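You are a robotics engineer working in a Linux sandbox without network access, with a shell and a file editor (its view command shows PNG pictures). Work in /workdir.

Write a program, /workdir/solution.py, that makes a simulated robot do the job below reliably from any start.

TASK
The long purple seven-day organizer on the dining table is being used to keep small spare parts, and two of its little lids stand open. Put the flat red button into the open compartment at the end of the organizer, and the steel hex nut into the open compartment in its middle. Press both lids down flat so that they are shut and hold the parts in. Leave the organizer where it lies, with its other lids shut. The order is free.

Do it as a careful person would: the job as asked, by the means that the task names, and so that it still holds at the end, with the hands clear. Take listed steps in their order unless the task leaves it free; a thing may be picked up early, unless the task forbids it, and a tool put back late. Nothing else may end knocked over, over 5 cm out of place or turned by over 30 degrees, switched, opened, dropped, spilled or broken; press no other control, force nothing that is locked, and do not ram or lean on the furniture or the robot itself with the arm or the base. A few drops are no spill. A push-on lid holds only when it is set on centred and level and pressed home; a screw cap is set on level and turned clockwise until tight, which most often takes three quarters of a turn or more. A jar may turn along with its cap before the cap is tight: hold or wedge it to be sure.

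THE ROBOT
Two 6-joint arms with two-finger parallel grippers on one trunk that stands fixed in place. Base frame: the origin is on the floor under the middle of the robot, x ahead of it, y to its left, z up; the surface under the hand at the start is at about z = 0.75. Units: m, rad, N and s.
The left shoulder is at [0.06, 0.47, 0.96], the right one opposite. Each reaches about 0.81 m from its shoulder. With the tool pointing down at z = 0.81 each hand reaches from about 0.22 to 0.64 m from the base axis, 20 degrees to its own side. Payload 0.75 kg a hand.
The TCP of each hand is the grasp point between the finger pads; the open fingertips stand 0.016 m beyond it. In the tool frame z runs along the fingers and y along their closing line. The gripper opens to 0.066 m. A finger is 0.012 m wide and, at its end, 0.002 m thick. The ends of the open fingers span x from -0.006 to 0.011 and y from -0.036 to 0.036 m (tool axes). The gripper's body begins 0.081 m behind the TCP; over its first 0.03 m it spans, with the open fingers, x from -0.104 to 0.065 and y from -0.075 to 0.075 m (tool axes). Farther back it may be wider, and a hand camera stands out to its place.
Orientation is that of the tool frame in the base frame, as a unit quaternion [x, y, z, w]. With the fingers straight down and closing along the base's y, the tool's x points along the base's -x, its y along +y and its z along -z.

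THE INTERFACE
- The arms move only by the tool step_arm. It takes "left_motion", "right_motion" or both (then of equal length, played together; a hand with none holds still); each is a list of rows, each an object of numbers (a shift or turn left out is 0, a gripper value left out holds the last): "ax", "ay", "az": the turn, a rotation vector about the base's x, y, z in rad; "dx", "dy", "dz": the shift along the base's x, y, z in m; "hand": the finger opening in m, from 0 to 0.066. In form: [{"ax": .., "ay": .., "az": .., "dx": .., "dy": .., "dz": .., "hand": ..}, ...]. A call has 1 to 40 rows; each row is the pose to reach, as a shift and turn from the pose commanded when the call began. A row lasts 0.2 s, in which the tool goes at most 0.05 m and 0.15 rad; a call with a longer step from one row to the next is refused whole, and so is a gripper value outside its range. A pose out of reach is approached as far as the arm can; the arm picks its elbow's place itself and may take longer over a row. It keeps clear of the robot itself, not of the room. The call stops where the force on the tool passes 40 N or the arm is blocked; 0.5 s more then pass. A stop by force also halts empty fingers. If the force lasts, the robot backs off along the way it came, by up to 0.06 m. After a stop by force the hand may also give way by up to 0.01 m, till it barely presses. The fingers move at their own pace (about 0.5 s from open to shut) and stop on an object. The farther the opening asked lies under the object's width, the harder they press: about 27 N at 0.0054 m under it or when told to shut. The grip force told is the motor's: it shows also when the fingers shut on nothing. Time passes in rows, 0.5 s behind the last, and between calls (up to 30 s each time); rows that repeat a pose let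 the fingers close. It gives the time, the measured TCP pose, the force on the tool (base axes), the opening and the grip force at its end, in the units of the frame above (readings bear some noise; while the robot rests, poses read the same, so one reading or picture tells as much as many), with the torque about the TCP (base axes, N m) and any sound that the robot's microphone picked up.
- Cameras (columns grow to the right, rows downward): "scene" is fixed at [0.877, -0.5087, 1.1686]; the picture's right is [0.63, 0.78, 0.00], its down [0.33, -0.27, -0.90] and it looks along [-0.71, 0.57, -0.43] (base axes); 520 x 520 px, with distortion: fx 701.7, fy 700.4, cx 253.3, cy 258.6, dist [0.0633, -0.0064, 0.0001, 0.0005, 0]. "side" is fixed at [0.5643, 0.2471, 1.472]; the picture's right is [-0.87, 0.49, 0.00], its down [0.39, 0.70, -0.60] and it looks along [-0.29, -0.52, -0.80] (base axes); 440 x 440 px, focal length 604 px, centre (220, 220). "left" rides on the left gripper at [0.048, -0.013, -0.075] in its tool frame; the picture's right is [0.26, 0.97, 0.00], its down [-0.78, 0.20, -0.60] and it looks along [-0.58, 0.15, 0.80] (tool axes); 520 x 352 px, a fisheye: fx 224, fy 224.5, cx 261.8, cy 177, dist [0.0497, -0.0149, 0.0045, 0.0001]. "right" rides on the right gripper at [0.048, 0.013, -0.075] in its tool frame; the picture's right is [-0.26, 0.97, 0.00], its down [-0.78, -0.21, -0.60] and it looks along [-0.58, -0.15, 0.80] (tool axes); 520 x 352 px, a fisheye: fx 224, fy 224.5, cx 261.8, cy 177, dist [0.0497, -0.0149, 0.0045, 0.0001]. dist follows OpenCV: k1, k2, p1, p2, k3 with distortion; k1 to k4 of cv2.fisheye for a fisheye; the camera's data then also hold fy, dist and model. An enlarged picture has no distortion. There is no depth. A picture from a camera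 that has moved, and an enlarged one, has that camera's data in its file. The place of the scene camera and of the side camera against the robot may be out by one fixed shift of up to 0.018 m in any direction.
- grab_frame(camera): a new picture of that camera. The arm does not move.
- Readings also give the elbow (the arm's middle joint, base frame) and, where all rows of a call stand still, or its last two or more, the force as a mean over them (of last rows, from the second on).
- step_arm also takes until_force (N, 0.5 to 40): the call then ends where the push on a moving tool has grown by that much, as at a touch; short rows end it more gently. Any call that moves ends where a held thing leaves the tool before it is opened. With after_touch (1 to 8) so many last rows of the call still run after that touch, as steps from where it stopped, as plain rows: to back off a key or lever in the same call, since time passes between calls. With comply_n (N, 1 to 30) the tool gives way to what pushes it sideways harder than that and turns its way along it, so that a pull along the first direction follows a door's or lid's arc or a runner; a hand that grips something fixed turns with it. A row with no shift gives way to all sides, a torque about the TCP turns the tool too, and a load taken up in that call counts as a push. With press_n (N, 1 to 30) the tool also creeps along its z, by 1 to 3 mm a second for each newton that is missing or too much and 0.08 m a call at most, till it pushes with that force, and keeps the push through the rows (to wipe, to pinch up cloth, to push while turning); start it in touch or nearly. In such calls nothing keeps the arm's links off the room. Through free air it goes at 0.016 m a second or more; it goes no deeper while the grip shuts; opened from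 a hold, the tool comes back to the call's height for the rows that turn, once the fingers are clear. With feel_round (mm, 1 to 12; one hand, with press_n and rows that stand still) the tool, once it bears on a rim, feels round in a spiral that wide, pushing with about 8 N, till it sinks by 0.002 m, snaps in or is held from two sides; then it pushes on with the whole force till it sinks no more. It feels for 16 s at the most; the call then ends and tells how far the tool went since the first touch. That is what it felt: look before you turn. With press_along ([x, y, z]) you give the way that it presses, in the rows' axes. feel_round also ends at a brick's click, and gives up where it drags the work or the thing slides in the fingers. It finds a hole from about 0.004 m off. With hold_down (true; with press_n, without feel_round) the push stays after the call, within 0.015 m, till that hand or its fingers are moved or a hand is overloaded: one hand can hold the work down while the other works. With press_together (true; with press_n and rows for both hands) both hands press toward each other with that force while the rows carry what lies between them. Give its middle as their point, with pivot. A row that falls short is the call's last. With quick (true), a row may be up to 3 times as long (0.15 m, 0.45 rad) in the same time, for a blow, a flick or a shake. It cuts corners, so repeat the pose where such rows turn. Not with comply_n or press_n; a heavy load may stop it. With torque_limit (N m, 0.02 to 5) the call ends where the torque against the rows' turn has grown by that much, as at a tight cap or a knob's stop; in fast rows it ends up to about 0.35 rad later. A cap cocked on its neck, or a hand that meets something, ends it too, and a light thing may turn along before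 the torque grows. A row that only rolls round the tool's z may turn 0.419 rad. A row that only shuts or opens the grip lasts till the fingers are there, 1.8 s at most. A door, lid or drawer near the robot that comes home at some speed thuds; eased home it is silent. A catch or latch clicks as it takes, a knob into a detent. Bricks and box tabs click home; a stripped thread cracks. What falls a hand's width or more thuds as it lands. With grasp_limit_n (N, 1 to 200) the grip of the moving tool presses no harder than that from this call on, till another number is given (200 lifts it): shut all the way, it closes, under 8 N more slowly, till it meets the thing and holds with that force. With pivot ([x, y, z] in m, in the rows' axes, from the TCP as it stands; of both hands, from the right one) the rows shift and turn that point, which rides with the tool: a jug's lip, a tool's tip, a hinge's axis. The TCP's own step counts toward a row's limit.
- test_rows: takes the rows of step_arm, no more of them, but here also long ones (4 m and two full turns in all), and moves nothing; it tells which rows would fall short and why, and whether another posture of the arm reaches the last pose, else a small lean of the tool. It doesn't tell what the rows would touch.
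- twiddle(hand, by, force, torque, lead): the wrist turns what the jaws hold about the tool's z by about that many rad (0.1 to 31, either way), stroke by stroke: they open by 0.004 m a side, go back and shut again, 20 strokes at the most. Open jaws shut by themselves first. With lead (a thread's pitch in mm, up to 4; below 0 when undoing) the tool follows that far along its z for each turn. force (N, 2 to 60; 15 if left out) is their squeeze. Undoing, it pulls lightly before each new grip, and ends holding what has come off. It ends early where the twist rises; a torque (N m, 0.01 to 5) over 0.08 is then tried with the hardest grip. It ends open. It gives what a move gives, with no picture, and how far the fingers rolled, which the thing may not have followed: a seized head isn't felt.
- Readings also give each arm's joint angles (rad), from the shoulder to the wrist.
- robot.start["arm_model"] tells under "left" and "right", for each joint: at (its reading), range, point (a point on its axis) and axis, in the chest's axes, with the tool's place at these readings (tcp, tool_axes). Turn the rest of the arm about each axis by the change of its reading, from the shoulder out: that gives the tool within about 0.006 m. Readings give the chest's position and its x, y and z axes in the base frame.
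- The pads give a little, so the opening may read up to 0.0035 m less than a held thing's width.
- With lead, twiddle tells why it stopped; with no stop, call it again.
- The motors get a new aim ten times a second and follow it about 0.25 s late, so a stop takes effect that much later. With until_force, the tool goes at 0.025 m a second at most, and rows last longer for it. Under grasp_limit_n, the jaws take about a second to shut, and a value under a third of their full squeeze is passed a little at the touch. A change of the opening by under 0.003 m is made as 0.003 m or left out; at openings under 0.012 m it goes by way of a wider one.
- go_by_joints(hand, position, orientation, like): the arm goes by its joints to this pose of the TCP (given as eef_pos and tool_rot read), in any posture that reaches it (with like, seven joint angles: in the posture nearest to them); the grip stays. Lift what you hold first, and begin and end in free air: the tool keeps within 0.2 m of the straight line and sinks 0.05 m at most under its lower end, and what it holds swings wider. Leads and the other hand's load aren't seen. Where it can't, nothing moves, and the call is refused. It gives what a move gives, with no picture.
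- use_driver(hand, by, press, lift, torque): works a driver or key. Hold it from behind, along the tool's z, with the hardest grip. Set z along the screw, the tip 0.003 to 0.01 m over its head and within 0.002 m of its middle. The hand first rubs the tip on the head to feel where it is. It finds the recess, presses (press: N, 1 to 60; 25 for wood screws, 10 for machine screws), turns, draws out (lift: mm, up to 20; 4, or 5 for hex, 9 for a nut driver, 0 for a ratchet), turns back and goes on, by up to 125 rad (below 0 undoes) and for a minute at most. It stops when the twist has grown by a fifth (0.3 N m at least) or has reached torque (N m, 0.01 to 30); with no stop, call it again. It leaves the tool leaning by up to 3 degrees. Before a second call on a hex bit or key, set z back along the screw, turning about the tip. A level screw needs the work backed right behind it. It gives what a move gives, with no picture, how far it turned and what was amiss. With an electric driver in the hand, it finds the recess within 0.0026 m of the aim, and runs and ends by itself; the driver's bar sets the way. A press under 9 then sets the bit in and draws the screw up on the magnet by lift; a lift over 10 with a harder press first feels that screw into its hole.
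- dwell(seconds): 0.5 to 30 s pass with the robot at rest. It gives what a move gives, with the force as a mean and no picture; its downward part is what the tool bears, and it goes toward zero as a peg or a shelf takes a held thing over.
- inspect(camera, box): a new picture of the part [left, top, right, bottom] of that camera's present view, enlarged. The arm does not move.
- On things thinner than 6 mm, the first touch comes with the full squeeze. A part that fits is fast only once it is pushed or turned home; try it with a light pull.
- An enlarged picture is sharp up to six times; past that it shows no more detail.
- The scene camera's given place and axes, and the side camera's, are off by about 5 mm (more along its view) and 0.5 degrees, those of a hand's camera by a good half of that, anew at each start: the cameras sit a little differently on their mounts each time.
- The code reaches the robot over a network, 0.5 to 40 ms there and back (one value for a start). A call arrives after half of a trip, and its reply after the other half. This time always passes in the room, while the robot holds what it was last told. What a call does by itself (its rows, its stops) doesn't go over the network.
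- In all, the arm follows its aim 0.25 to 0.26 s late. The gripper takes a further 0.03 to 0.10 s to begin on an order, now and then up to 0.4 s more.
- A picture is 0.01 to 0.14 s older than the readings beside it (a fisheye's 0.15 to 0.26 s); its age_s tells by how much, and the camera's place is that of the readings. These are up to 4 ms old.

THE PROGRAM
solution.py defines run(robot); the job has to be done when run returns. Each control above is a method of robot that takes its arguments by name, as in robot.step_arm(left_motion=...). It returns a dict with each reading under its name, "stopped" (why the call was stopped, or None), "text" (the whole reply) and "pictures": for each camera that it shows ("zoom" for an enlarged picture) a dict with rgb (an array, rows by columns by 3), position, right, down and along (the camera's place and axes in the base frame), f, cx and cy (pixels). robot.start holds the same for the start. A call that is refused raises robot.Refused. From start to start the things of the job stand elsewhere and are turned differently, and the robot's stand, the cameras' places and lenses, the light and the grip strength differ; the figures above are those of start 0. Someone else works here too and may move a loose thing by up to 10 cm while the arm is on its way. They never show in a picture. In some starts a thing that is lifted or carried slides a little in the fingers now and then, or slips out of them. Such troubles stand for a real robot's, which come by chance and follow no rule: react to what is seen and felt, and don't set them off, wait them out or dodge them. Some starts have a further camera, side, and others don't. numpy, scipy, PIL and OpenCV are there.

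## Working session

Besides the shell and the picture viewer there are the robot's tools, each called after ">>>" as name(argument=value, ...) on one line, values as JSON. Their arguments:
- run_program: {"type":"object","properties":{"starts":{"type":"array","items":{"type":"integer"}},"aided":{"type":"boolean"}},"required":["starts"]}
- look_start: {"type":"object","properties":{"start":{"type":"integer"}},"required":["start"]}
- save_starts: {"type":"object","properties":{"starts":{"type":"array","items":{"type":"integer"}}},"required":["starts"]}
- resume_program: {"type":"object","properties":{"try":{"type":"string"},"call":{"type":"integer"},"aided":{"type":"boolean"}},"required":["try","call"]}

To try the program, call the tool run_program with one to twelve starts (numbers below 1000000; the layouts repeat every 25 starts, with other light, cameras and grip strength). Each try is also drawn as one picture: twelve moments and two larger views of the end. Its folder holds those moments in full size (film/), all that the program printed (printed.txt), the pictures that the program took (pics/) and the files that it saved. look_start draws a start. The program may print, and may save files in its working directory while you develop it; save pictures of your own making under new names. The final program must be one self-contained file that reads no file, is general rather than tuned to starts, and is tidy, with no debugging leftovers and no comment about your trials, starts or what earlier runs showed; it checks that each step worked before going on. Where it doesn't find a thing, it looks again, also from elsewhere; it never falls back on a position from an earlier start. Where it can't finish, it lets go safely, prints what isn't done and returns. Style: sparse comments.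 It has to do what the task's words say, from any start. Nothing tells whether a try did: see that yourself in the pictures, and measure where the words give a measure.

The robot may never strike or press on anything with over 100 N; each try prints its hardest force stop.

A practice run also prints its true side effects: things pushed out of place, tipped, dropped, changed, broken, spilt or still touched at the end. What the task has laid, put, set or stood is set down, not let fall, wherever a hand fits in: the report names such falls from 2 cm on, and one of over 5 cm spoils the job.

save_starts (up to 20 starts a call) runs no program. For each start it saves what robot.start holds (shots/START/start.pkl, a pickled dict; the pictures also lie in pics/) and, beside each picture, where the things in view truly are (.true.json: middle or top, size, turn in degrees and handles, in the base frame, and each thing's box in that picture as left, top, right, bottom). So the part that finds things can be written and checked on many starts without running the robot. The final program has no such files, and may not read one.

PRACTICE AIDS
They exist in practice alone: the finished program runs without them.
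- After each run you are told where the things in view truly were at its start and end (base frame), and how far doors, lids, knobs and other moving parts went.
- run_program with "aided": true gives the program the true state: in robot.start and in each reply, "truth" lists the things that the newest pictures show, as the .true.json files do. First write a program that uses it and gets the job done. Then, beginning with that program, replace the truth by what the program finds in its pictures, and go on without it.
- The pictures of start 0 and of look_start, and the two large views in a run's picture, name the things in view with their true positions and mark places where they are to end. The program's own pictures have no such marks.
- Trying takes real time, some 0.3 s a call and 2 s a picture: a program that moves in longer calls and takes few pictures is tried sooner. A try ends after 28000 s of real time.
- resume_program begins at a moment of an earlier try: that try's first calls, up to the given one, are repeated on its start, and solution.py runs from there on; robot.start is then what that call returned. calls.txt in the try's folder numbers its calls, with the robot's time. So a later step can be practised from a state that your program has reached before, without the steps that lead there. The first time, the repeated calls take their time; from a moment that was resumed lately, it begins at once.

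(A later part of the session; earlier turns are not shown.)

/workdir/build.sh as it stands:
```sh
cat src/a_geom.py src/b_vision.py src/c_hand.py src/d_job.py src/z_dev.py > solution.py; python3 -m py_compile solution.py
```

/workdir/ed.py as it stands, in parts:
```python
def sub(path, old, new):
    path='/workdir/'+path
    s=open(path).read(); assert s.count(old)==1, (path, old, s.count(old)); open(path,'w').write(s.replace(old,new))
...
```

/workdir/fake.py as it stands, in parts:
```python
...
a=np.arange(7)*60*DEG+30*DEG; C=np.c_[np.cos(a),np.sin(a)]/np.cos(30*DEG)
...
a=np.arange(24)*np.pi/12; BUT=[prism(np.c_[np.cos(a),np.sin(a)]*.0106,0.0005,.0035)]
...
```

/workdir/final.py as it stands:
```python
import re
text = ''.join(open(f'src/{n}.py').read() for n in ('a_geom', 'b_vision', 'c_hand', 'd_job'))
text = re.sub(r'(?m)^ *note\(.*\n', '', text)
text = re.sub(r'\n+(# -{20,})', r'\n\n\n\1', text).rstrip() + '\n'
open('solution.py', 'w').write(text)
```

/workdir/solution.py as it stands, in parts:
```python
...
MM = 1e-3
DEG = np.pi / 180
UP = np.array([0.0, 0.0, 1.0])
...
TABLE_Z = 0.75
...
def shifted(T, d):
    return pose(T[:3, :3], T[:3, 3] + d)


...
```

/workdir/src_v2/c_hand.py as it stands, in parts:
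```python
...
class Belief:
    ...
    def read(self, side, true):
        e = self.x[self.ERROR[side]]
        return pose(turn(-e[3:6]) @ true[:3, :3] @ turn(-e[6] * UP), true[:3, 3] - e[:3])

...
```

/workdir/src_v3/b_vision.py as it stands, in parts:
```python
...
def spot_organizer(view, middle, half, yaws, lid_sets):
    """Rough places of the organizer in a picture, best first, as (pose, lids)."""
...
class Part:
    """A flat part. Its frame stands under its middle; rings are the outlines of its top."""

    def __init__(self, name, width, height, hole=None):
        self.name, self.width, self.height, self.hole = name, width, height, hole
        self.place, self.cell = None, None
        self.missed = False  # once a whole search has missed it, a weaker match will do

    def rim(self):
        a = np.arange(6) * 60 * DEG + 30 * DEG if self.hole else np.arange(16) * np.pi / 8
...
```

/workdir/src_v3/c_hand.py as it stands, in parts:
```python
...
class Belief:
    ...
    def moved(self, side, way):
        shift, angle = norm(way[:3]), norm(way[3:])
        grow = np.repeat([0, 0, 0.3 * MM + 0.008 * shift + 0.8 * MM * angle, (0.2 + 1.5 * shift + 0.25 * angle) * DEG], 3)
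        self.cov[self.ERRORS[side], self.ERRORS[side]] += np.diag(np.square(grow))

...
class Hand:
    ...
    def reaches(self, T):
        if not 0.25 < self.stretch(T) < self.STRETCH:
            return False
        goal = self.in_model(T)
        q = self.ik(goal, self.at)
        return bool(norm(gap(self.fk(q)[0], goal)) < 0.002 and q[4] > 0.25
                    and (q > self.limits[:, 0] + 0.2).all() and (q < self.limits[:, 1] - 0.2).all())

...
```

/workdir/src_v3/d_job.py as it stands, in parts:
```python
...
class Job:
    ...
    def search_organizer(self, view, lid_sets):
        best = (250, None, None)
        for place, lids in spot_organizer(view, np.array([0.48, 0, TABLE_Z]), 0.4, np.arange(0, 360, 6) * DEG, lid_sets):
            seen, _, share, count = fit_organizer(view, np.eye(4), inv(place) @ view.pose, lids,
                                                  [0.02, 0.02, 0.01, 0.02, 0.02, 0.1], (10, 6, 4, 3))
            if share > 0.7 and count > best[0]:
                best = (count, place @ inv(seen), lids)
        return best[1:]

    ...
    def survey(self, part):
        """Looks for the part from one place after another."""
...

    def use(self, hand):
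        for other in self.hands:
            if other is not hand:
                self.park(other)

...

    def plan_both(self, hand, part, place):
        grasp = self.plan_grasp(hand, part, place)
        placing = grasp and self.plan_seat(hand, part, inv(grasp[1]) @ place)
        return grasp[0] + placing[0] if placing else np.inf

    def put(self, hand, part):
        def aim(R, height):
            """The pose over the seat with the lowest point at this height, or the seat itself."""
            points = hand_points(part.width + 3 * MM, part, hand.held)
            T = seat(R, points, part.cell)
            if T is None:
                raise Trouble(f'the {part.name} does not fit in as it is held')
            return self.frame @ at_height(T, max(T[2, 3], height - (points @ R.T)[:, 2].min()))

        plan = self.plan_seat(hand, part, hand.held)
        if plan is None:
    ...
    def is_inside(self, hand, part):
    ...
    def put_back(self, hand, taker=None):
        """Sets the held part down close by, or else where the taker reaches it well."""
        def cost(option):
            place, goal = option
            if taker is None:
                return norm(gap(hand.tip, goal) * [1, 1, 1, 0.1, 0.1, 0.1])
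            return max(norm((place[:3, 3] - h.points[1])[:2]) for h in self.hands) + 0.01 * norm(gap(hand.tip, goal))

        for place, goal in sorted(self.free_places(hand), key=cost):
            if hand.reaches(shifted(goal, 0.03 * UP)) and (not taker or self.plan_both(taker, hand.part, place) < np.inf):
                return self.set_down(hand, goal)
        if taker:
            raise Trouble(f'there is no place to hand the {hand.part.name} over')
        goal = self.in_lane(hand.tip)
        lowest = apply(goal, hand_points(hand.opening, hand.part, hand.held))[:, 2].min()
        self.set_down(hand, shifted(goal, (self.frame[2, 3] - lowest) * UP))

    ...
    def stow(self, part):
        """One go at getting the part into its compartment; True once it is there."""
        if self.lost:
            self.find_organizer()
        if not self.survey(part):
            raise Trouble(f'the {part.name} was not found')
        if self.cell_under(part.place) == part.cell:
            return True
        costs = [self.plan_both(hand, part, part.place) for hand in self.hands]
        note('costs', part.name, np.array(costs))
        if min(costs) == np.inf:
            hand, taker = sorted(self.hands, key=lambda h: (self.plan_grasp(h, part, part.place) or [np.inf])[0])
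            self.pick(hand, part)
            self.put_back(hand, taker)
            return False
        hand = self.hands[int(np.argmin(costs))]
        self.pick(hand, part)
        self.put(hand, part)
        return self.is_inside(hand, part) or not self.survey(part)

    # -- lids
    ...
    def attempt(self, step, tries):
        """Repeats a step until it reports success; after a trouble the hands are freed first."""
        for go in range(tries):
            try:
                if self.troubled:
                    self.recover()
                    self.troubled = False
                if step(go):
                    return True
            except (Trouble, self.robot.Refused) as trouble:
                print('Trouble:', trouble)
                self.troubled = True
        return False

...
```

```bash
cd /workdir && cat fake.py
```

```text
# offline stand-in with ideal kinematics and a ray caster; only for catching logic errors
import sys,copy,time; from util import *
import solution as S
from solution import *
def prism(poly,z0,z1):
    e=np.roll(poly,-1,0)-poly; n=np.c_[e[:,1],-e[:,0],0*e[:,0]]; n/=norm(n,axis=1)[:,None]
    n*=np.sign(((poly-poly.mean(0))*n[:,:2]).sum(1))[:,None]
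    return np.vstack([n,UP,-UP]),np.r_[(n[:,:2]*poly).sum(1),z1,-z0]
def put(T,pl):
    n=pl[0]@T[:3,:3].T; return n,pl[1]+n@T[:3,3]
a=np.arange(7)*60*DEG+30*DEG; C=np.c_[np.cos(a),np.sin(a)]/np.cos(30*DEG)
NUT=[prism(np.array([C[k]*.0095,C[k+1]*.0095,C[k+1]*.005,C[k]*.005]),0,.01) for k in range(6)]
a=np.arange(24)*np.pi/12; BUT=[prism(np.c_[np.cos(a),np.sin(a)]*.0106,0.0005,.0035)]
class Refused(Exception): pass
class Fake:
    replay=True; Refused=Refused
    def __init__(s,n,events=()):
        s.start=st=load(n); T=truth(n); s.events=list(events); s.n=0; s.log=[]
        o=T['evening pill organizer']['centre']; s.O=pose(p=[o[0],o[1],.75]); s.lids=[0,0,0,110,0,0,110]; s.latched=set()
        s.P={k:pose(turn(T[m]['yaw']*DEG*UP),[*T[m]['centre'][:2],.75]) for k,m in(('nut','hex nut'),('button','lost button'))}
        s.H={d:Hand(s,d,Belief()) for d in('left','right')}
        s.mount={d:inv(h.read)@View(st['pictures'][d]).pose for d,h in s.H.items()}
        s.open={d:.066 for d in s.H}; s.held={d:None for d in s.H}; s.worst=1
    W={'nut':.019,'button':.022}
    def drop(s,k):
        T=s.P[k]; l=apply(inv(s.O),T[:3,3]); c=round(l[1]/PITCH)+3; z=0
        if -.034<l[0]<.024 and 0<=c<7: z=.002 if s.lids[c]>60 else LID_TOP
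        s.log.append(f'{k} falls {(l[2]-z)/MM:.0f} to {l[:2]/MM}'); s.P[k]=pose(turn(np.arctan2(T[1,0],T[0,0])*UP),[*T[:2,3],.75+z])
    def step_arm(s,**k):
        (d,rows),=[(a[:-7],b) for a,b in k.items() if a.endswith('_motion')]; h=s.H[d]; tcp=pose(p=-TIP); c0=h.command@tcp; heard=None; stopped=None; s.n+=1
        assert 1<=len(rows)<=40; last=c0
        for r in rows:
            c=pose(turn([r['ax'],r['ay'],r['az']])@c0[:3,:3],c0[:3,3]+[r['dx'],r['dy'],r['dz']]); g=gap(last,c); last=c
            assert norm(g[:3])<=.05 and norm(g[3:])<=.15 and 0<=r.get('hand',0)<=.066
            h.command=c@inv(tcp); qc=h.ik(h.command,h.q); lo=qc-h.lead(qc,np.ones(6)); hi=qc-h.lead(qc,-np.ones(6)); q=h.q.clip(lo,hi); T=h.fk(q)[0]
            P=apply(inv(s.O)@T,np.vstack([wire(b,2*MM) for b in blades(s.open[d])])); low=P[np.argmin(P[:,2])]; cell=round(low[1]/PITCH)+3; floor=0
            if -.034<low[0]<.024 and 0<=cell<7 and (s.lids[cell]<60): floor=LID_TOP
            if s.open[d]<.002 and 0<=cell<7 and low[2]<.078 and s.lids[cell]>0 and norm(low[[0,2]]-[.024,.025])<.056:
                ang=np.arctan2(low[2]-LID_TOP,.024-low[0])/DEG
                if s.lids[cell]-25<ang<s.lids[cell]: s.lids[cell]=max(ang,0.01)
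            if low[2]<floor:
                if floor and floor-low[2]>.012 and cell not in s.latched: s.latched.add(cell); s.lids[cell]=0; heard='click'
                if floor and floor-low[2]>.003: q=h.q; T=h.fk(q)[0]
                else: q=h.ik(shifted(T,(floor-low[2])*UP),q); T=h.fk(q)[0]
            h.q,h.read=q,T
            if s.open[d]>.002 or low[2]>.085:
                pts=hand_points(s.open[d]); room=clearance([planes(b) for b in walls()+organizer(s.lids)[1:]],apply(inv(s.O)@T,pts))
                if room<-0.0005 and room<s.worst: s.log.append(f'HIT {room/MM:.1f} call {len(S.CALLS)}'); s.worst=room
            if 'hand' in r:
                w=r['hand']
                if s.held[d] and w>s.W[s.held[d][0]]: k0=s.held[d][0]; s.held[d]=None; s.drop(k0)
                for n,p in s.P.items():
                    l=apply(inv(T),p[:3,3])
                    if not s.held[d] and w<s.W[n]<s.open[d] and abs(l[0])<.008 and abs(l[1])<s.open[d]/2 and -.005<l[2]<.005: H=inv(T)@p; H[1,3]=0; s.held[d]=[n,H]
                s.open[d]=s.W[s.held[d][0]]-.001 if s.held[d] else w
            if s.held[d]: s.P[s.held[d][0]]=T@s.held[d][1]
            for e in list(s.events):
                out=e(s,d,T)
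                if out:
                    s.events.remove(e); s.log.append(f'event {out} call {len(S.CALLS)}')
                    if out=='slip': stopped='the held thing left the tool'; h.command=T
            if stopped: break
        R=dict(stopped=stopped,text='',pictures={})
        if heard: R['heard']=heard
        for d,h in s.H.items(): R.update({d+'_joint angles':np.insert(h.q,2,0),d+'_eef_pos':apply(h.read,-TIP),d+'_gripper_width':s.open[d],d+'_contact_force':[0,0,0],d+'_moment':[0,0,0],d+'_finger_force':0})
        return R
    def render(s,cam,T,rays):
        D=rays@T[:3,:3].T; e=T[:3,3]; sol=[]
        for b in walls()+organizer(s.lids)[1:]+[box((-24,24),(-127,127),(0,2))]: sol.append((put(s.O,planes(b)),(110,55,160),apply(s.O,b)))
        sol+=[(put(s.P['nut'],p),(200,200,195),apply(s.P['nut'],box((-12,12),(-12,12),(0,10)))) for p in NUT]+[(put(s.P['button'],p),(190,50,40),apply(s.P['button'],box((-12,12),(-12,12),(0,5)))) for p in BUT]
        for d,h in s.H.items(): sol+=[(put(h.read,planes(b)),(25,25,25),apply(h.read,b)) for b in fingers(s.open[d])]
        t=np.where(D[:,2]<0,(.75-e[2])/np.minimum(D[:,2],-1e-9),9); col=np.tile([170.,115,65],(len(D),1)); U=D/norm(D,axis=1)[:,None]
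        for (n,dd),c,V in sol:
            m=V.mean(0)-e; r=norm(V-V.mean(0),axis=1).max(); I=np.nonzero(U@m>np.sqrt(max(m@m-r*r,0)) if m@m>r*r else np.ones(len(D)))[0]
            al=D[I]@n.T; tt=(dd-n@e)/np.where(np.abs(al)<1e-12,1e-12,al); tin=np.where(al<0,tt,0); f=tin.argmax(1); t0=tin.max(1)
            hit=(t0<np.where(al>=0,tt,9).min(1))&(t0<t[I]); t[I[hit]]=t0[hit]; z=(e[2]+D[I[hit],2]*t0[hit]-.75)
            col[I[hit]]=np.array(c)*(0.6+0.4*n[f[hit],2:3]+.1*n[f[hit],:1])*(np.where(z<.0025,.5,np.where(z<.0265,.7,1))[:,None] if c[2]==160 else 1)
        return col
    def shot(s,cam,box=None):
        pic=dict(s.start['pictures'][cam]); T=s.H[cam].read@s.mount[cam] if cam in s.H else View(pic).pose; hh,ww=pic['rgb'].shape[:2]
        def ray(u,v):
            xy=np.stack([(u-pic['cx'])/pic['f'],(v-pic['cy'])/pic.get('fy',pic['f'])],-1); r=norm(xy,axis=-1,keepdims=True)+1e-9
            if pic.get('model')=='fisheye':
                a=r.copy()
                for _ in range(6): a=r/(1+sum(k*a**(2*i+2) for i,k in enumerate(pic['dist'])))
                return np.concatenate([xy/r*np.sin(a),np.cos(a)],-1)
            if 'dist' in pic: xy=xy/(1+pic['dist'][0]*r**2)
            return np.concatenate([xy,1+0*r],-1)
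        if box:
            c=ray(np.array(box[::2],float),np.array(box[1::2],float)); c=c[:,:2]/np.maximum(c[:,2:],.2); f=520/np.abs(c[1]-c[0]).max(); m=c.mean(0)
            pic=dict(f=f,cx=260-f*m[0],cy=260-f*m[1]); hh=ww=520
        u,v=np.meshgrid(np.arange(ww)+.5,np.arange(hh)+.5)
        pic.update(rgb=s.render(cam,T,ray(u,v).reshape(-1,3)).reshape(hh,ww,3).astype(np.uint8),position=T[:3,3],right=T[:3,0],down=T[:3,1],along=T[:3,2])
        return dict(text='',pictures={'zoom' if box else cam:pic})
    def grab_frame(s,camera): return s.shot(camera)
    def inspect(s,camera,box): return s.shot(camera,box)
def move_part(k,dist,by):
    def e(s,d,T):
        if norm(T[:3,3]-s.P[k][:3,3])<dist: s.P[k]=shifted(s.P[k],by); return 'moved '+k
    return e
def move_box(k,by,yaw=0):
    def e(s,d,T):
        if s.held[d] and s.held[d][0]==k and T[2,3]>.77:
            N=pose(turn(yaw*DEG*UP),s.O[:3,3]+by)
            for n,p in s.P.items():
                if n!=k and p[2,3]>.751: s.P[n]=N@inv(s.O)@p
            s.O=N; return 'moved organizer'
    return e
def slip(k,xrel):
    def e(s,d,T):
        if s.held[d] and s.held[d][0]==k and T[2,3]>.77 and T[0,3]-s.O[0,3]>xrel: s.held[d]=None; s.open[d]=0; s.drop(k); return 'slip'
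    return e
def slide(k,by):
    def e(s,d,T):
        if s.held[d] and s.held[d][0]==k and T[2,3]>.77: s.held[d][1]=twist(np.array(by,float))@s.held[d][1]; return 'slide'
    return e
CASES={'none':lambda:[],
 'far':lambda:[move_part('button',.12,[-.03,.08,0]),move_part('nut',.12,[0,-.09,0])],
 'near':lambda:[move_part('button',.03,[-.02,.04,0]),move_part('nut',.008,[-.03,.02,0])],
 'box':lambda:[move_box('button',[0.01,.036,0]),move_box('nut',[0.02,-.08,0],15)],
 'slip':lambda:[slip('button',-.2),slip('nut',-.04),slip('nut',-.005)],
 'slide':lambda:[slide('button',[.004,0,0,0,.3,0]),slide('nut',[-.003,0,.004,0,-.3,0])]}
if __name__=='__main__':
    n,case=int(sys.argv[1]),sys.argv[2]; t0=time.time(); F=Fake(n,CASES[case]()); S.run(F)
    if hasattr(S,'NOTES'): open(f'/tmp/notes_{n}_{case}.txt','w').write('\n'.join(S.NOTES))
    print(n,case,'END',{k:apply(inv(F.O),p[:3,3])/MM for k,p in F.P.items()},F.lids[3::3],F.latched,F.n,f'{time.time()-t0:.0f}s',F.log)
```

```bash
cd /workdir && cat > /tmp/e1.py <<'EOF'
import sys; sys.path.insert(0,'/workdir')
from ed import *
sub('src/b_vision.py','"""A flat part. Its frame stands under its middle; rings are the outlines of its top."""','"""A disc, or a hexagon with a hole. Its frame stands under its middle."""')
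sub('src/c_hand.py','''        grow = np.repeat([0, 0, 0.3 * MM + 0.008 * shift + 0.8 * MM * angle, (0.2 + 1.5 * shift + 0.25 * angle) * DEG], 3)
''','''        drift, tilt = (0.3 + 8 * shift + 0.8 * angle) * MM, (0.2 + 1.5 * shift + 0.25 * angle) * DEG
        grow = np.repeat([0, 0, drift, tilt], 3)
''')
sub('src/d_job.py','''        best = (250, None, None)
        for place, lids in spot_organizer(view, np.array([0.48, 0, TABLE_Z]), 0.4, np.arange(0, 360, 6) * DEG, lid_sets):
''','''        best, yaws = (250, None, None), np.arange(0, 360, 6) * DEG
        for place, lids in spot_organizer(view, np.array([0.48, 0, TABLE_Z]), 0.4, yaws, lid_sets):
''')
sub('src/d_job.py','''            if hand.reaches(shifted(goal, 0.03 * UP)) and (not taker or self.plan_both(taker, hand.part, place) < np.inf):
''','''            if hand.reaches(shifted(goal, 0.03 * UP)) \\
                    and (taker is None or self.plan_both(taker, hand.part, place) < np.inf):
''')
sub('src/d_job.py','''        return self.is_inside(hand, part) or not self.survey(part)
''','''        if self.is_inside(hand, part):
            return True
        if self.survey(part):
            return False
        print(f'The {part.name} was let go inside its compartment; it is not seen there, nor anywhere else.')
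        return True
''')
sub('src/d_job.py','''            except (Trouble, self.robot.Refused) as trouble:
                print('Trouble:', trouble)
''','''            except (Trouble, self.robot.Refused, ValueError) as trouble:
                print('A step failed:', trouble)
''')
sub('src/d_job.py','''    def plan_both(self, hand, part, place):
''','''    def plan_both(self, hand, part, place):
        """Cost of picking the part at this place and seating it with one hand."""
''')
sub('src/d_job.py','''    def put(self, hand, part):
''','''    def put(self, hand, part):
        """Lowers the held part into its compartment, look by look, and lets it go there."""
''')
sub('src/d_job.py','''    def use(self, hand):
''','''    def use(self, hand):
        """Clears the other arm out of this one's way."""
''')
EOF
python3 /tmp/e1.py && python3 final.py && python3 -m py_compile solution.py && awk 'length > 120 {print FILENAME":"NR": "length": "$0}' solution.py
cat > /tmp/unused.py <<'EOF'
import ast,re,collections
src=open('/workdir/solution.py').read(); t=ast.parse(src)
words=collections.Counter(re.findall(r'[A-Za-z_]\w*',src))
for n in ast.walk(t):
    if isinstance(n,(ast.FunctionDef,ast.ClassDef)) and words[n.name]<2: print('unused def',n.name)
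    if isinstance(n,ast.Attribute) and isinstance(n.ctx,ast.Store) and not any(isinstance(m,ast.Attribute) and m.attr==n.attr and isinstance(m.ctx,ast.Load) for m in ast.walk(t)): print('unused attr',n.attr)
    if isinstance(n,ast.FunctionDef):
        st={m.id for m in ast.walk(n) if isinstance(m,ast.Name) and isinstance(m.ctx,ast.Store)}|{a.arg for a in n.args.args}
        ld={m.id for m in ast.walk(n) if isinstance(m,ast.Name) and isinstance(m.ctx,ast.Load)}
        if st-ld-{'_'}: print(n.name,st-ld-{'_'})
for n in t.body:
    if isinstance(n,ast.Assign):
        for m in n.targets:
            if words[m.id]<2: print('unused const',m.id)
EOF
python3 /tmp/unused.py; grep -n "open(\|pickle\|truth\|import" solution.py
export OMP_NUM_THREADS=1 OPENBLAS_NUM_THREADS=1; sed -i 's/len(S.CALLS)/s.n/g' fake.py; (timeout 500 python3 fake.py 1 none & timeout 500 python3 fake.py 2 slip; wait)
```

```text
points {'reach'}
measure {'P'}
search_organizer {'self'}
park {'self'}
points {'reach'}
6:import functools
7:import itertools
9:import cv2
10:import numpy as np
11:from scipy.spatial.transform import Rotation
1 none END {'nut': array([1.59542005, 0.09517238, 2.        ]), 'button': array([  4.14540018, 105.98004253,   2.        ])} [0, 0] {3, 6} 55 28s ['button falls 14 to [  4.14540018 105.98004253]', 'nut falls 7 to [1.59542005 0.09517238]']
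A step failed: the right arm was stopped: the held thing left the tool
A step failed: the right arm was stopped: the held thing left the tool
A step failed: the right arm was stopped: the held thing left the tool
2 slip END {'nut': array([ 1.18324554, -5.22285799,  2.        ]), 'button': array([  2.88568956, 108.96352203,   2.        ])} [0, 0] {3, 6} 84 42s ['button falls 25 to [-115.04333923  157.05708795]', 'event slip call 10', 'button falls 11 to [  2.88568956 108.96352203]', 'nut falls 37 to [-3.46061062e+01  1.65300382e-02]', 'event slip call 49', 'nut falls 43 to [ 1.18324554 -5.22285799]', 'event slip call 69']
```

>>> run_program(starts=[27,28,33,34,57,61])

```text
start 27: the program ran to its end; ended at 135 s after 124 calls; force stops 0; side effects: none; picture: runs/011_start27/film.png
truly, at the start (base frame, m): lost button middle [0.345, 0.035, 0.752], turned -51.0 degrees; sunday cell of the evening pill organizer top [0.46, -0.014, 0.752], turned -90.0 degrees; hex nut middle [0.377, -0.213, 0.755], turned -174.0 degrees; wednesday cell of the evening pill organizer top [0.46, -0.122, 0.752], turned -90.0 degrees; sunday lid of the evening pill organizer middle [0.495, -0.014, 0.802], turned to 110.0 degrees (shut 0.0, open 110.0); wednesday lid of the evening pill organizer middle [0.495, -0.122, 0.802], turned to 110.0 degrees (shut 0.0, open 110.0); monday lid of the evening pill organizer middle [0.455, -0.05, 0.776], turned to -0.0 degrees (shut 0.0, open 110.0); tuesday lid of the evening pill organizer middle [0.455, -0.086, 0.776], turned to -0.0 degrees (shut 0.0, open 110.0); saturday lid of the evening pill organizer middle [0.455, -0.23, 0.776], turned to -0.0 degrees (shut 0.0, open 110.0); friday lid of the evening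 pill organizer middle [0.455, -0.194, 0.776], turned to -0.0 degrees (shut 0.0, open 110.0); thursday lid of the evening pill organizer middle [0.455, -0.158, 0.776], turned to -0.0 degrees (shut 0.0, open 110.0); evening pill organizer middle [0.46, -0.122, 0.762], turned -90.0 degrees; fork middle [0.45, -0.402, 0.752], turned 0.0 degrees; bunch of keys middle [0.57, 0.25, 0.753], turned -90.0 degrees; apple middle [0.653, -0.122, 0.788], turned -91.0 degrees
truly, at the end (base frame, m): lost button middle [0.462, -0.014, 0.755], turned -22.0 degrees; sunday cell of the evening pill organizer top [0.459, -0.016, 0.752], turned -90.0 degrees; hex nut middle [0.461, -0.123, 0.758], turned -120.0 degrees; wednesday cell of the evening pill organizer top [0.459, -0.124, 0.752], turned -90.0 degrees; sunday lid of the evening pill organizer middle [0.454, -0.016, 0.776], turned to -0.0 degrees (shut 0.0, open 110.0); wednesday lid of the evening pill organizer middle [0.454, -0.124, 0.776], turned to -0.0 degrees (shut 0.0, open 110.0); saturday lid of the evening pill organizer middle [0.454, -0.232, 0.776], turned to -0.0 degrees (shut 0.0, open 110.0); friday lid of the evening pill organizer middle [0.454, -0.196, 0.776], turned to -0.0 degrees (shut 0.0, open 110.0); fork middle [0.45, -0.402, 0.752], turned 0.0 degrees; thursday lid of the evening pill organizer middle [0.454, -0.16, 0.776], turned to -0.0 degrees (shut 0.0, open 110.0); evening pill organizer middle [0.459, -0.124, 0.762], turned -90.0 degrees; tuesday lid of the evening pill organizer middle [0.454, -0.088, 0.776], turned to -0.0 degrees (shut 0.0, open 110.0); bunch of keys middle [0.57, 0.25, 0.753], turned -90.0 degrees; monday lid of the evening pill organizer middle [0.454, -0.052, 0.776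], turned to -0.0 degrees (shut 0.0, open 110.0); dinner plate middle [0.51, -0.602, 0.763], turned -90.0 degrees
truly, parts that move: sunday lid of the evening pill organizer turns from 0 (shut) to 110 (open) degrees: 110 at the start, -0 to 110 on the way, -0 at the end; wednesday lid of the evening pill organizer turns from 0 (shut) to 110 (open) degrees: 110 at the start, -0 to 110 on the way, -0 at the end; monday lid of the evening pill organizer turns from 0 (shut) to 110 (open) degrees: -0 at the start, -0 to -0 on the way, -0 at the end; tuesday lid of the evening pill organizer turns from 0 (shut) to 110 (open) degrees: -0 at the start, -0 to -0 on the way, -0 at the end; saturday lid of the evening pill organizer turns from 0 (shut) to 110 (open) degrees: -0 at the start, -0 to -0 on the way, -0 at the end; friday lid of the evening pill organizer turns from 0 (shut) to 110 (open) degrees: -0 at the start, -0 to -0 on the way, -0 at the end; thursday lid of the evening pill organizer turns from 0 (shut) to 110 (open) degrees: -0 at the start, -0 to -0 on the way, -0 at the end

start 28: the program ran to its end; ended at 130 s after 119 calls; force stops 0; side effects: none; picture: runs/011_start28/film.png
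truly, at the start (base frame, m): lost button middle [0.346, -0.078, 0.752], turned -179.0 degrees; sunday cell of the evening pill organizer top [0.46, -0.099, 0.752], turned -90.0 degrees; hex nut middle [0.39, -0.288, 0.755], turned 23.0 degrees; wednesday cell of the evening pill organizer top [0.46, -0.207, 0.752], turned -90.0 degrees; sunday lid of the evening pill organizer middle [0.495, -0.099, 0.802], turned to 110.0 degrees (shut 0.0, open 110.0); wednesday lid of the evening pill organizer middle [0.495, -0.207, 0.802], turned to 110.0 degrees (shut 0.0, open 110.0); monday lid of the evening pill organizer middle [0.455, -0.135, 0.776], turned to -0.0 degrees (shut 0.0, open 110.0); tuesday lid of the evening pill organizer middle [0.455, -0.171, 0.776], turned to -0.0 degrees (shut 0.0, open 110.0); saturday lid of the evening pill organizer middle [0.455, -0.315, 0.776], turned to -0.0 degrees (shut 0.0, open 110.0); friday lid of the evening pill organizer middle [0.455, -0.279, 0.776], turned to -0.0 degrees (shut 0.0, open 110.0); evening pill organizer middle [0.46, -0.207, 0.762], turned -90.0 degrees; thursday lid of the evening pill organizer middle [0.455, -0.243, 0.776], turned to -0.0 degrees (shut 0.0, open 110.0); fork middle [0.45, -0.487, 0.752], turned 0.0 degrees; apple middle [0.653, -0.122, 0.788], turned -91.0 degrees; bunch of keys middle [0.57, 0.25, 0.753], turned -90.0 degrees; fruit bowl middle [0.7, -0.15, 0.788], turned -90.0 degrees
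truly, at the end (base frame, m): lost button middle [0.459, -0.1, 0.755], turned -139.0 degrees; sunday cell of the evening pill organizer top [0.457, -0.1, 0.752], turned -90.0 degrees; hex nut middle [0.459, -0.208, 0.758], turned 120.0 degrees; wednesday cell of the evening pill organizer top [0.458, -0.208, 0.752], turned -90.0 degrees; sunday lid of the evening pill organizer middle [0.452, -0.1, 0.776], turned to -0.0 degrees (shut 0.0, open 110.0); wednesday lid of the evening pill organizer middle [0.453, -0.208, 0.776], turned to -0.0 degrees (shut 0.0, open 110.0); saturday lid of the evening pill organizer middle [0.453, -0.316, 0.776], turned to -0.0 degrees (shut 0.0, open 110.0); friday lid of the evening pill organizer middle [0.453, -0.28, 0.776], turned to -0.0 degrees (shut 0.0, open 110.0); thursday lid of the evening pill organizer middle [0.453, -0.244, 0.776], turned to -0.0 degrees (shut 0.0, open 110.0); evening pill organizer middle [0.458, -0.208, 0.762], turned -90.0 degrees; tuesday lid of the evening pill organizer middle [0.453, -0.172, 0.776], turned to -0.0 degrees (shut 0.0, open 110.0); monday lid of the evening pill organizer middle [0.452, -0.136, 0.776], turned to -0.0 degrees (shut 0.0, open 110.0); fork middle [0.45, -0.487, 0.752], turned 0.0 degrees; bunch of keys middle [0.57, 0.25, 0.753], turned -90.0 degrees
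truly, parts that move: sunday lid of the evening pill organizer turns from 0 (shut) to 110 (open) degrees: 110 at the start, -0 to 110 on the way, -0 at the end; wednesday lid of the evening pill organizer turns from 0 (shut) to 110 (open) degrees: 110 at the start, -0 to 110 on the way, -0 at the end; monday lid of the evening pill organizer turns from 0 (shut) to 110 (open) degrees: -0 at the start, -0 to -0 on the way, -0 at the end; tuesday lid of the evening pill organizer turns from 0 (shut) to 110 (open) degrees: -0 at the start, -0 to -0 on the way, -0 at the end; saturday lid of the evening pill organizer turns from 0 (shut) to 110 (open) degrees: -0 at the start, -0 to -0 on the way, -0 at the end; friday lid of the evening pill organizer turns from 0 (shut) to 110 (open) degrees: -0 at the start, -0 to -0 on the way, -0 at the end; thursday lid of the evening pill organizer turns from 0 (shut) to 110 (open) degrees: -0 at the start, -0 to -0 on the way, -0 at the end

start 33: the program ran to its end; ended at 146 s after 124 calls; force stops 0; side effects: none; picture: runs/011_start33/film.png
truly, at the start (base frame, m): lost button middle [0.375, 0.108, 0.752], turned -150.0 degrees; sunday cell of the evening pill organizer top [0.46, 0.014, 0.752], turned -90.0 degrees; hex nut middle [0.403, -0.172, 0.755], turned 117.0 degrees; wednesday cell of the evening pill organizer top [0.46, -0.094, 0.752], turned -90.0 degrees; sunday lid of the evening pill organizer middle [0.495, 0.014, 0.802], turned to 110.0 degrees (shut 0.0, open 110.0); wednesday lid of the evening pill organizer middle [0.495, -0.094, 0.802], turned to 110.0 degrees (shut 0.0, open 110.0); saturday lid of the evening pill organizer middle [0.455, -0.202, 0.776], turned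 to -0.0 degrees (shut 0.0, open 110.0); friday lid of the evening pill organizer middle [0.455, -0.166, 0.776], turned to -0.0 degrees (shut 0.0, open 110.0); thursday lid of the evening pill organizer middle [0.455, -0.13, 0.776], turned to -0.0 degrees (shut 0.0, open 110.0); tuesday lid of the evening pill organizer middle [0.455, -0.058, 0.776], turned to -0.0 degrees (shut 0.0, open 110.0); evening pill organizer middle [0.46, -0.094, 0.762], turned -90.0 degrees; monday lid of the evening pill organizer middle [0.455, -0.022, 0.776], turned to -0.0 degrees (shut 0.0, open 110.0); fork middle [0.45, -0.374, 0.752], turned 0.0 degrees; apple middle [0.653, -0.072, 0.788], turned -91.0 degrees; bunch of keys middle [0.57, 0.3, 0.753], turned -90.0 degrees; apple middle [0.71, -0.14, 0.782], turned -78.0 degrees
truly, at the end (base frame, m): lost button middle [0.46, 0.012, 0.755], turned 164.0 degrees; sunday cell of the evening pill organizer top [0.462, 0.014, 0.752], turned -91.0 degrees; hex nut middle [0.463, -0.093, 0.758], turned -178.0 degrees; wednesday cell of the evening pill organizer top [0.461, -0.094, 0.752], turned -91.0 degrees; sunday lid of the evening pill organizer middle [0.457, 0.014, 0.776], turned to -0.0 degrees (shut 0.0, open 110.0); wednesday lid of the evening pill organizer middle [0.456, -0.093, 0.776], turned to -0.0 degrees (shut 0.0, open 110.0); fork middle [0.45, -0.374, 0.752], turned 0.0 degrees; saturday lid of the evening pill organizer middle [0.454, -0.201, 0.776], turned to -0.0 degrees (shut 0.0, open 110.0); friday lid of the evening pill organizer middle [0.455, -0.165, 0.776], turned to -0.0 degrees (shut 0.0, open 110.0); thursday lid of the evening pill organizer middle [0.455, -0.129, 0.776], turned to -0.0 degrees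 (shut 0.0, open 110.0); bunch of keys middle [0.57, 0.3, 0.753], turned -90.0 degrees; evening pill organizer middle [0.461, -0.094, 0.762], turned -91.0 degrees; tuesday lid of the evening pill organizer middle [0.456, -0.057, 0.776], turned to -0.0 degrees (shut 0.0, open 110.0); dinner plate middle [0.51, -0.574, 0.763], turned -90.0 degrees; monday lid of the evening pill organizer middle [0.456, -0.021, 0.776], turned to -0.0 degrees (shut 0.0, open 110.0)
truly, parts that move: sunday lid of the evening pill organizer turns from 0 (shut) to 110 (open) degrees: 110 at the start, -0 to 110 on the way, -0 at the end; wednesday lid of the evening pill organizer turns from 0 (shut) to 110 (open) degrees: 110 at the start, -0 to 110 on the way, -0 at the end; saturday lid of the evening pill organizer turns from 0 (shut) to 110 (open) degrees: -0 at the start, -0 to -0 on the way, -0 at the end; friday lid of the evening pill organizer turns from 0 (shut) to 110 (open) degrees: -0 at the start, -0 to -0 on the way, -0 at the end; thursday lid of the evening pill organizer turns from 0 (shut) to 110 (open) degrees: -0 at the start, -0 to -0 on the way, -0 at the end; tuesday lid of the evening pill organizer turns from 0 (shut) to 110 (open) degrees: -0 at the start, -0 to -0 on the way, -0 at the end; monday lid of the evening pill organizer turns from 0 (shut) to 110 (open) degrees: -0 at the start, -0 to -0 on the way, -0 at the end
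A step failed: the red button is not where it was seen

start 34: the program ran to its end; ended at 143 s after 128 calls; force stops 0; side effects: none; picture: runs/011_start34/film.png
truly, at the start (base frame, m): lost button middle [0.407, -0.043, 0.752], turned -170.0 degrees; sunday cell of the evening pill organizer top [0.51, -0.016, 0.752], turned -90.0 degrees; hex nut middle [0.412, -0.287, 0.755], turned 68.0 degrees; wednesday cell of the evening pill organizer top [0.51, -0.124, 0.752], turned -90.0 degrees; sunday lid of the evening pill organizer middle [0.545, -0.016, 0.802], turned to 110.0 degrees (shut 0.0, open 110.0); wednesday lid of the evening pill organizer middle [0.545, -0.124, 0.802], turned to 110.0 degrees (shut 0.0, open 110.0); saturday lid of the evening pill organizer middle [0.505, -0.232, 0.776], turned to -0.0 degrees (shut 0.0, open 110.0); friday lid of the evening pill organizer middle [0.505, -0.196, 0.776], turned to -0.0 degrees (shut 0.0, open 110.0); fork middle [0.5, -0.404, 0.752], turned 0.0 degrees; thursday lid of the evening pill organizer middle [0.505, -0.16, 0.776], turned to -0.0 degrees (shut 0.0, open 110.0); evening pill organizer middle [0.51, -0.124, 0.762], turned -90.0 degrees; tuesday lid of the evening pill organizer middle [0.505, -0.088, 0.776], turned to -0.0 degrees (shut 0.0, open 110.0); monday lid of the evening pill organizer middle [0.505, -0.052, 0.776], turned to -0.0 degrees (shut 0.0, open 110.0); apple middle [0.703, -0.122, 0.788], turned -91.0 degrees; sausage middle [0.561, -0.602, 0.767]; dinner plate middle [0.56, -0.604, 0.763], turned -90.0 degrees
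truly, at the end (base frame, m): lost button middle [0.512, -0.013, 0.755], turned -130.0 degrees; sunday cell of the evening pill organizer top [0.509, -0.016, 0.752], turned -90.0 degrees; hex nut middle [0.51, -0.123, 0.758], turned 120.0 degrees; wednesday cell of the evening pill organizer top [0.509, -0.124, 0.752], turned -90.0 degrees; sunday lid of the evening pill organizer middle [0.504, -0.016, 0.776], turned to -0.0 degrees (shut 0.0, open 110.0); wednesday lid of the evening pill organizer middle [0.504, -0.124, 0.776], turned to -0.0 degrees (shut 0.0, open 110.0); saturday lid of the evening pill organizer middle [0.504, -0.232, 0.776], turned to -0.0 degrees (shut 0.0, open 110.0); friday lid of the evening pill organizer middle [0.504, -0.196, 0.776], turned to -0.0 degrees (shut 0.0, open 110.0); fork middle [0.5, -0.404, 0.752], turned 0.0 degrees; thursday lid of the evening pill organizer middle [0.504, -0.16, 0.776], turned to -0.0 degrees (shut 0.0, open 110.0); evening pill organizer middle [0.509, -0.124, 0.762], turned -90.0 degrees; tuesday lid of the evening pill organizer middle [0.504, -0.088, 0.776], turned to -0.0 degrees (shut 0.0, open 110.0); monday lid of the evening pill organizer middle [0.504, -0.052, 0.776], turned to -0.0 degrees (shut 0.0, open 110.0); bunch of keys middle [0.62, 0.25, 0.753], turned -90.0 degrees; dinner plate middle [0.56, -0.604, 0.763], turned -90.0 degrees
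truly, parts that move: sunday lid of the evening pill organizer turns from 0 (shut) to 110 (open) degrees: 110 at the start, -0 to 110 on the way, -0 at the end; wednesday lid of the evening pill organizer turns from 0 (shut) to 110 (open) degrees: 110 at the start, -0 to 110 on the way, -0 at the end; saturday lid of the evening pill organizer turns from 0 (shut) to 110 (open) degrees: -0 at the start, -0 to -0 on the way, -0 at the end; friday lid of the evening pill organizer turns from 0 (shut) to 110 (open) degrees: -0 at the start, -0 to -0 on the way, -0 at the end; thursday lid of the evening pill organizer turns from 0 (shut) to 110 (open) degrees: -0 at the start, -0 to -0 on the way, -0 at the end; tuesday lid of the evening pill organizer turns from 0 (shut) to 110 (open) degrees: -0 at the start, -0 to -0 on the way, -0 at the end; monday lid of the evening pill organizer turns from 0 (shut) to 110 (open) degrees: -0 at the start, -0 to -0 on the way, -0 at the end
A step failed: the hex nut is not where it was seen

start 57: the program ran to its end; ended at 202 s after 182 calls; force stops 0; side effects: none; picture: runs/011_start57/film.png
truly, at the start (base frame, m): lost button middle [0.49, 0.097, 0.752], turned -64.0 degrees; sunday cell of the evening pill organizer top [0.56, 0.153, 0.752], turned -90.0 degrees; hex nut middle [0.479, -0.152, 0.755], turned 165.0 degrees; wednesday cell of the evening pill organizer top [0.56, 0.045, 0.752], turned -90.0 degrees; sunday lid of the evening pill organizer middle [0.595, 0.153, 0.802], turned to 110.0 degrees (shut 0.0, open 110.0); wednesday lid of the evening pill organizer middle [0.595, 0.045, 0.802], turned to 110.0 degrees (shut 0.0, open 110.0); saturday lid of the evening pill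 organizer middle [0.555, -0.063, 0.776], turned to -0.0 degrees (shut 0.0, open 110.0); friday lid of the evening pill organizer middle [0.555, -0.027, 0.776], turned to -0.0 degrees (shut 0.0, open 110.0); thursday lid of the evening pill organizer middle [0.555, 0.009, 0.776], turned to -0.0 degrees (shut 0.0, open 110.0); monday lid of the evening pill organizer middle [0.555, 0.117, 0.776], turned to -0.0 degrees (shut 0.0, open 110.0); fork middle [0.55, -0.235, 0.752], turned 0.0 degrees; tuesday lid of the evening pill organizer middle [0.555, 0.081, 0.776], turned to -0.0 degrees (shut 0.0, open 110.0); evening pill organizer middle [0.56, 0.045, 0.762], turned -90.0 degrees
truly, at the end (base frame, m): lost button middle [0.556, 0.154, 0.755], turned -103.0 degrees; sunday cell of the evening pill organizer top [0.555, 0.155, 0.752], turned -90.0 degrees; hex nut middle [0.56, 0.046, 0.758], turned 123.0 degrees; wednesday cell of the evening pill organizer top [0.556, 0.047, 0.752], turned -90.0 degrees; sunday lid of the evening pill organizer middle [0.55, 0.155, 0.776], turned to -0.0 degrees (shut 0.0, open 110.0); wednesday lid of the evening pill organizer middle [0.551, 0.047, 0.776], turned to -0.0 degrees (shut 0.0, open 110.0); fork middle [0.55, -0.235, 0.752], turned 0.0 degrees; monday lid of the evening pill organizer middle [0.55, 0.119, 0.776], turned to -0.0 degrees (shut 0.0, open 110.0); sausage middle [0.611, -0.434, 0.767]; dinner plate middle [0.61, -0.435, 0.763], turned -90.0 degrees; tuesday lid of the evening pill organizer middle [0.55, 0.083, 0.776], turned to -0.0 degrees (shut 0.0, open 110.0); saturday lid of the evening pill organizer middle [0.551, -0.061, 0.776], turned to -0.0 degrees (shut 0.0, open 110.0); bunch of keys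 middle [0.67, 0.35, 0.753], turned -90.0 degrees; friday lid of the evening pill organizer middle [0.551, -0.025, 0.776], turned to -0.0 degrees (shut 0.0, open 110.0); evening pill organizer middle [0.556, 0.047, 0.762], turned -90.0 degrees
truly, parts that move: sunday lid of the evening pill organizer turns from 0 (shut) to 110 (open) degrees: 110 at the start, -0 to 110 on the way, -0 at the end; wednesday lid of the evening pill organizer turns from 0 (shut) to 110 (open) degrees: 110 at the start, -0 to 110 on the way, -0 at the end; saturday lid of the evening pill organizer turns from 0 (shut) to 110 (open) degrees: -0 at the start, -0 to -0 on the way, -0 at the end; friday lid of the evening pill organizer turns from 0 (shut) to 110 (open) degrees: -0 at the start, -0 to -0 on the way, -0 at the end; thursday lid of the evening pill organizer turns from 0 (shut) to 110 (open) degrees: -0 at the start, -0 to -0 on the way, -0 at the end; monday lid of the evening pill organizer turns from 0 (shut) to 110 (open) degrees: -0 at the start, -0 to -0 on the way, -0 at the end; tuesday lid of the evening pill organizer turns from 0 (shut) to 110 (open) degrees: -0 at the start, -0 to -0 on the way, -0 at the end
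A step failed: the red button is not where it was seen

start 61: the program ran to its end; ended at 146 s after 120 calls; force stops 0; side effects: none; picture: runs/011_start61/film.png
truly, at the start (base frame, m): lost button middle [0.435, -0.015, 0.752], turned -177.0 degrees; sunday cell of the evening pill organizer top [0.499, 0.018, 0.752], turned -90.0 degrees; hex nut middle [0.44, -0.266, 0.755], turned 107.0 degrees; wednesday cell of the evening pill organizer top [0.499, -0.09, 0.752], turned -90.0 degrees; sunday lid of the evening pill organizer middle [0.534, 0.018, 0.802], turned to 110.0 degrees (shut 0.0, open 110.0); wednesday lid of the evening pill organizer middle [0.534, -0.09, 0.802], turned to 110.0 degrees (shut 0.0, open 110.0); saturday lid of the evening pill organizer middle [0.494, -0.198, 0.776], turned to -0.0 degrees (shut 0.0, open 110.0); friday lid of the evening pill organizer middle [0.494, -0.162, 0.776], turned to -0.0 degrees (shut 0.0, open 110.0); fork middle [0.489, -0.37, 0.752], turned 0.0 degrees; thursday lid of the evening pill organizer middle [0.494, -0.126, 0.776], turned to -0.0 degrees (shut 0.0, open 110.0); monday lid of the evening pill organizer middle [0.494, -0.018, 0.776], turned to -0.0 degrees (shut 0.0, open 110.0); tuesday lid of the evening pill organizer middle [0.494, -0.054, 0.776], turned to -0.0 degrees (shut 0.0, open 110.0); evening pill organizer middle [0.499, -0.09, 0.762], turned -90.0 degrees; sausage middle [0.55, -0.568, 0.767]; dinner plate middle [0.549, -0.57, 0.763], turned -90.0 degrees; apple middle [0.753, -0.122, 0.788], turned -91.0 degrees
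truly, at the end (base frame, m): lost button middle [0.496, 0.017, 0.755], turned 137.0 degrees; sunday cell of the evening pill organizer top [0.494, 0.019, 0.752], turned -89.0 degrees; hex nut middle [0.496, -0.09, 0.758], turned -179.0 degrees; wednesday cell of the evening pill organizer top [0.496, -0.089, 0.752], turned -89.0 degrees; sunday lid of the evening pill organizer middle [0.489, 0.019, 0.776], turned to -0.0 degrees (shut 0.0, open 110.0); wednesday lid of the evening pill organizer middle [0.491, -0.089, 0.776], turned to -0.0 degrees (shut 0.0, open 110.0); fork middle [0.489, -0.37, 0.752], turned 0.0 degrees; saturday lid of the evening pill organizer middle [0.492, -0.197, 0.776], turned to -0.0 degrees (shut 0.0, open 110.0); friday lid of the evening pill organizer middle [0.491, -0.161, 0.776], turned to -0.0 degrees (shut 0.0, open 110.0); thursday lid of the evening pill organizer middle [0.491, -0.125, 0.776], turned to -0.0 degrees (shut 0.0, open 110.0); evening pill organizer middle [0.496, -0.089, 0.762], turned -89.0 degrees; tuesday lid of the evening pill organizer middle [0.49, -0.053, 0.776], turned to -0.0 degrees (shut 0.0, open 110.0); dinner plate middle [0.549, -0.57, 0.763], turned -90.0 degrees; monday lid of the evening pill organizer middle [0.49, -0.017, 0.776], turned to -0.0 degrees (shut 0.0, open 110.0); bunch of keys middle [0.67, 0.25, 0.753], turned -90.0 degrees
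truly, parts that move: sunday lid of the evening pill organizer turns from 0 (shut) to 110 (open) degrees: 110 at the start, -0 to 110 on the way, -0 at the end; wednesday lid of the evening pill organizer turns from 0 (shut) to 110 (open) degrees: 110 at the start, -0 to 110 on the way, -0 at the end; saturday lid of the evening pill organizer turns from 0 (shut) to 110 (open) degrees: -0 at the start, -0 to -0 on the way, -0 at the end; friday lid of the evening pill organizer turns from 0 (shut) to 110 (open) degrees: -0 at the start, -0 to -0 on the way, -0 at the end; thursday lid of the evening pill organizer turns from 0 (shut) to 110 (open) degrees: -0 at the start, -0 to -0 on the way, -0 at the end; monday lid of the evening pill organizer turns from 0 (shut) to 110 (open) degrees: -0 at the start, -0 to -0 on the way, -0 at the end; tuesday lid of the evening pill organizer turns from 0 (shut) to 110 (open) degrees: -0 at the start, -0 to -0 on the way, -0 at the end
```

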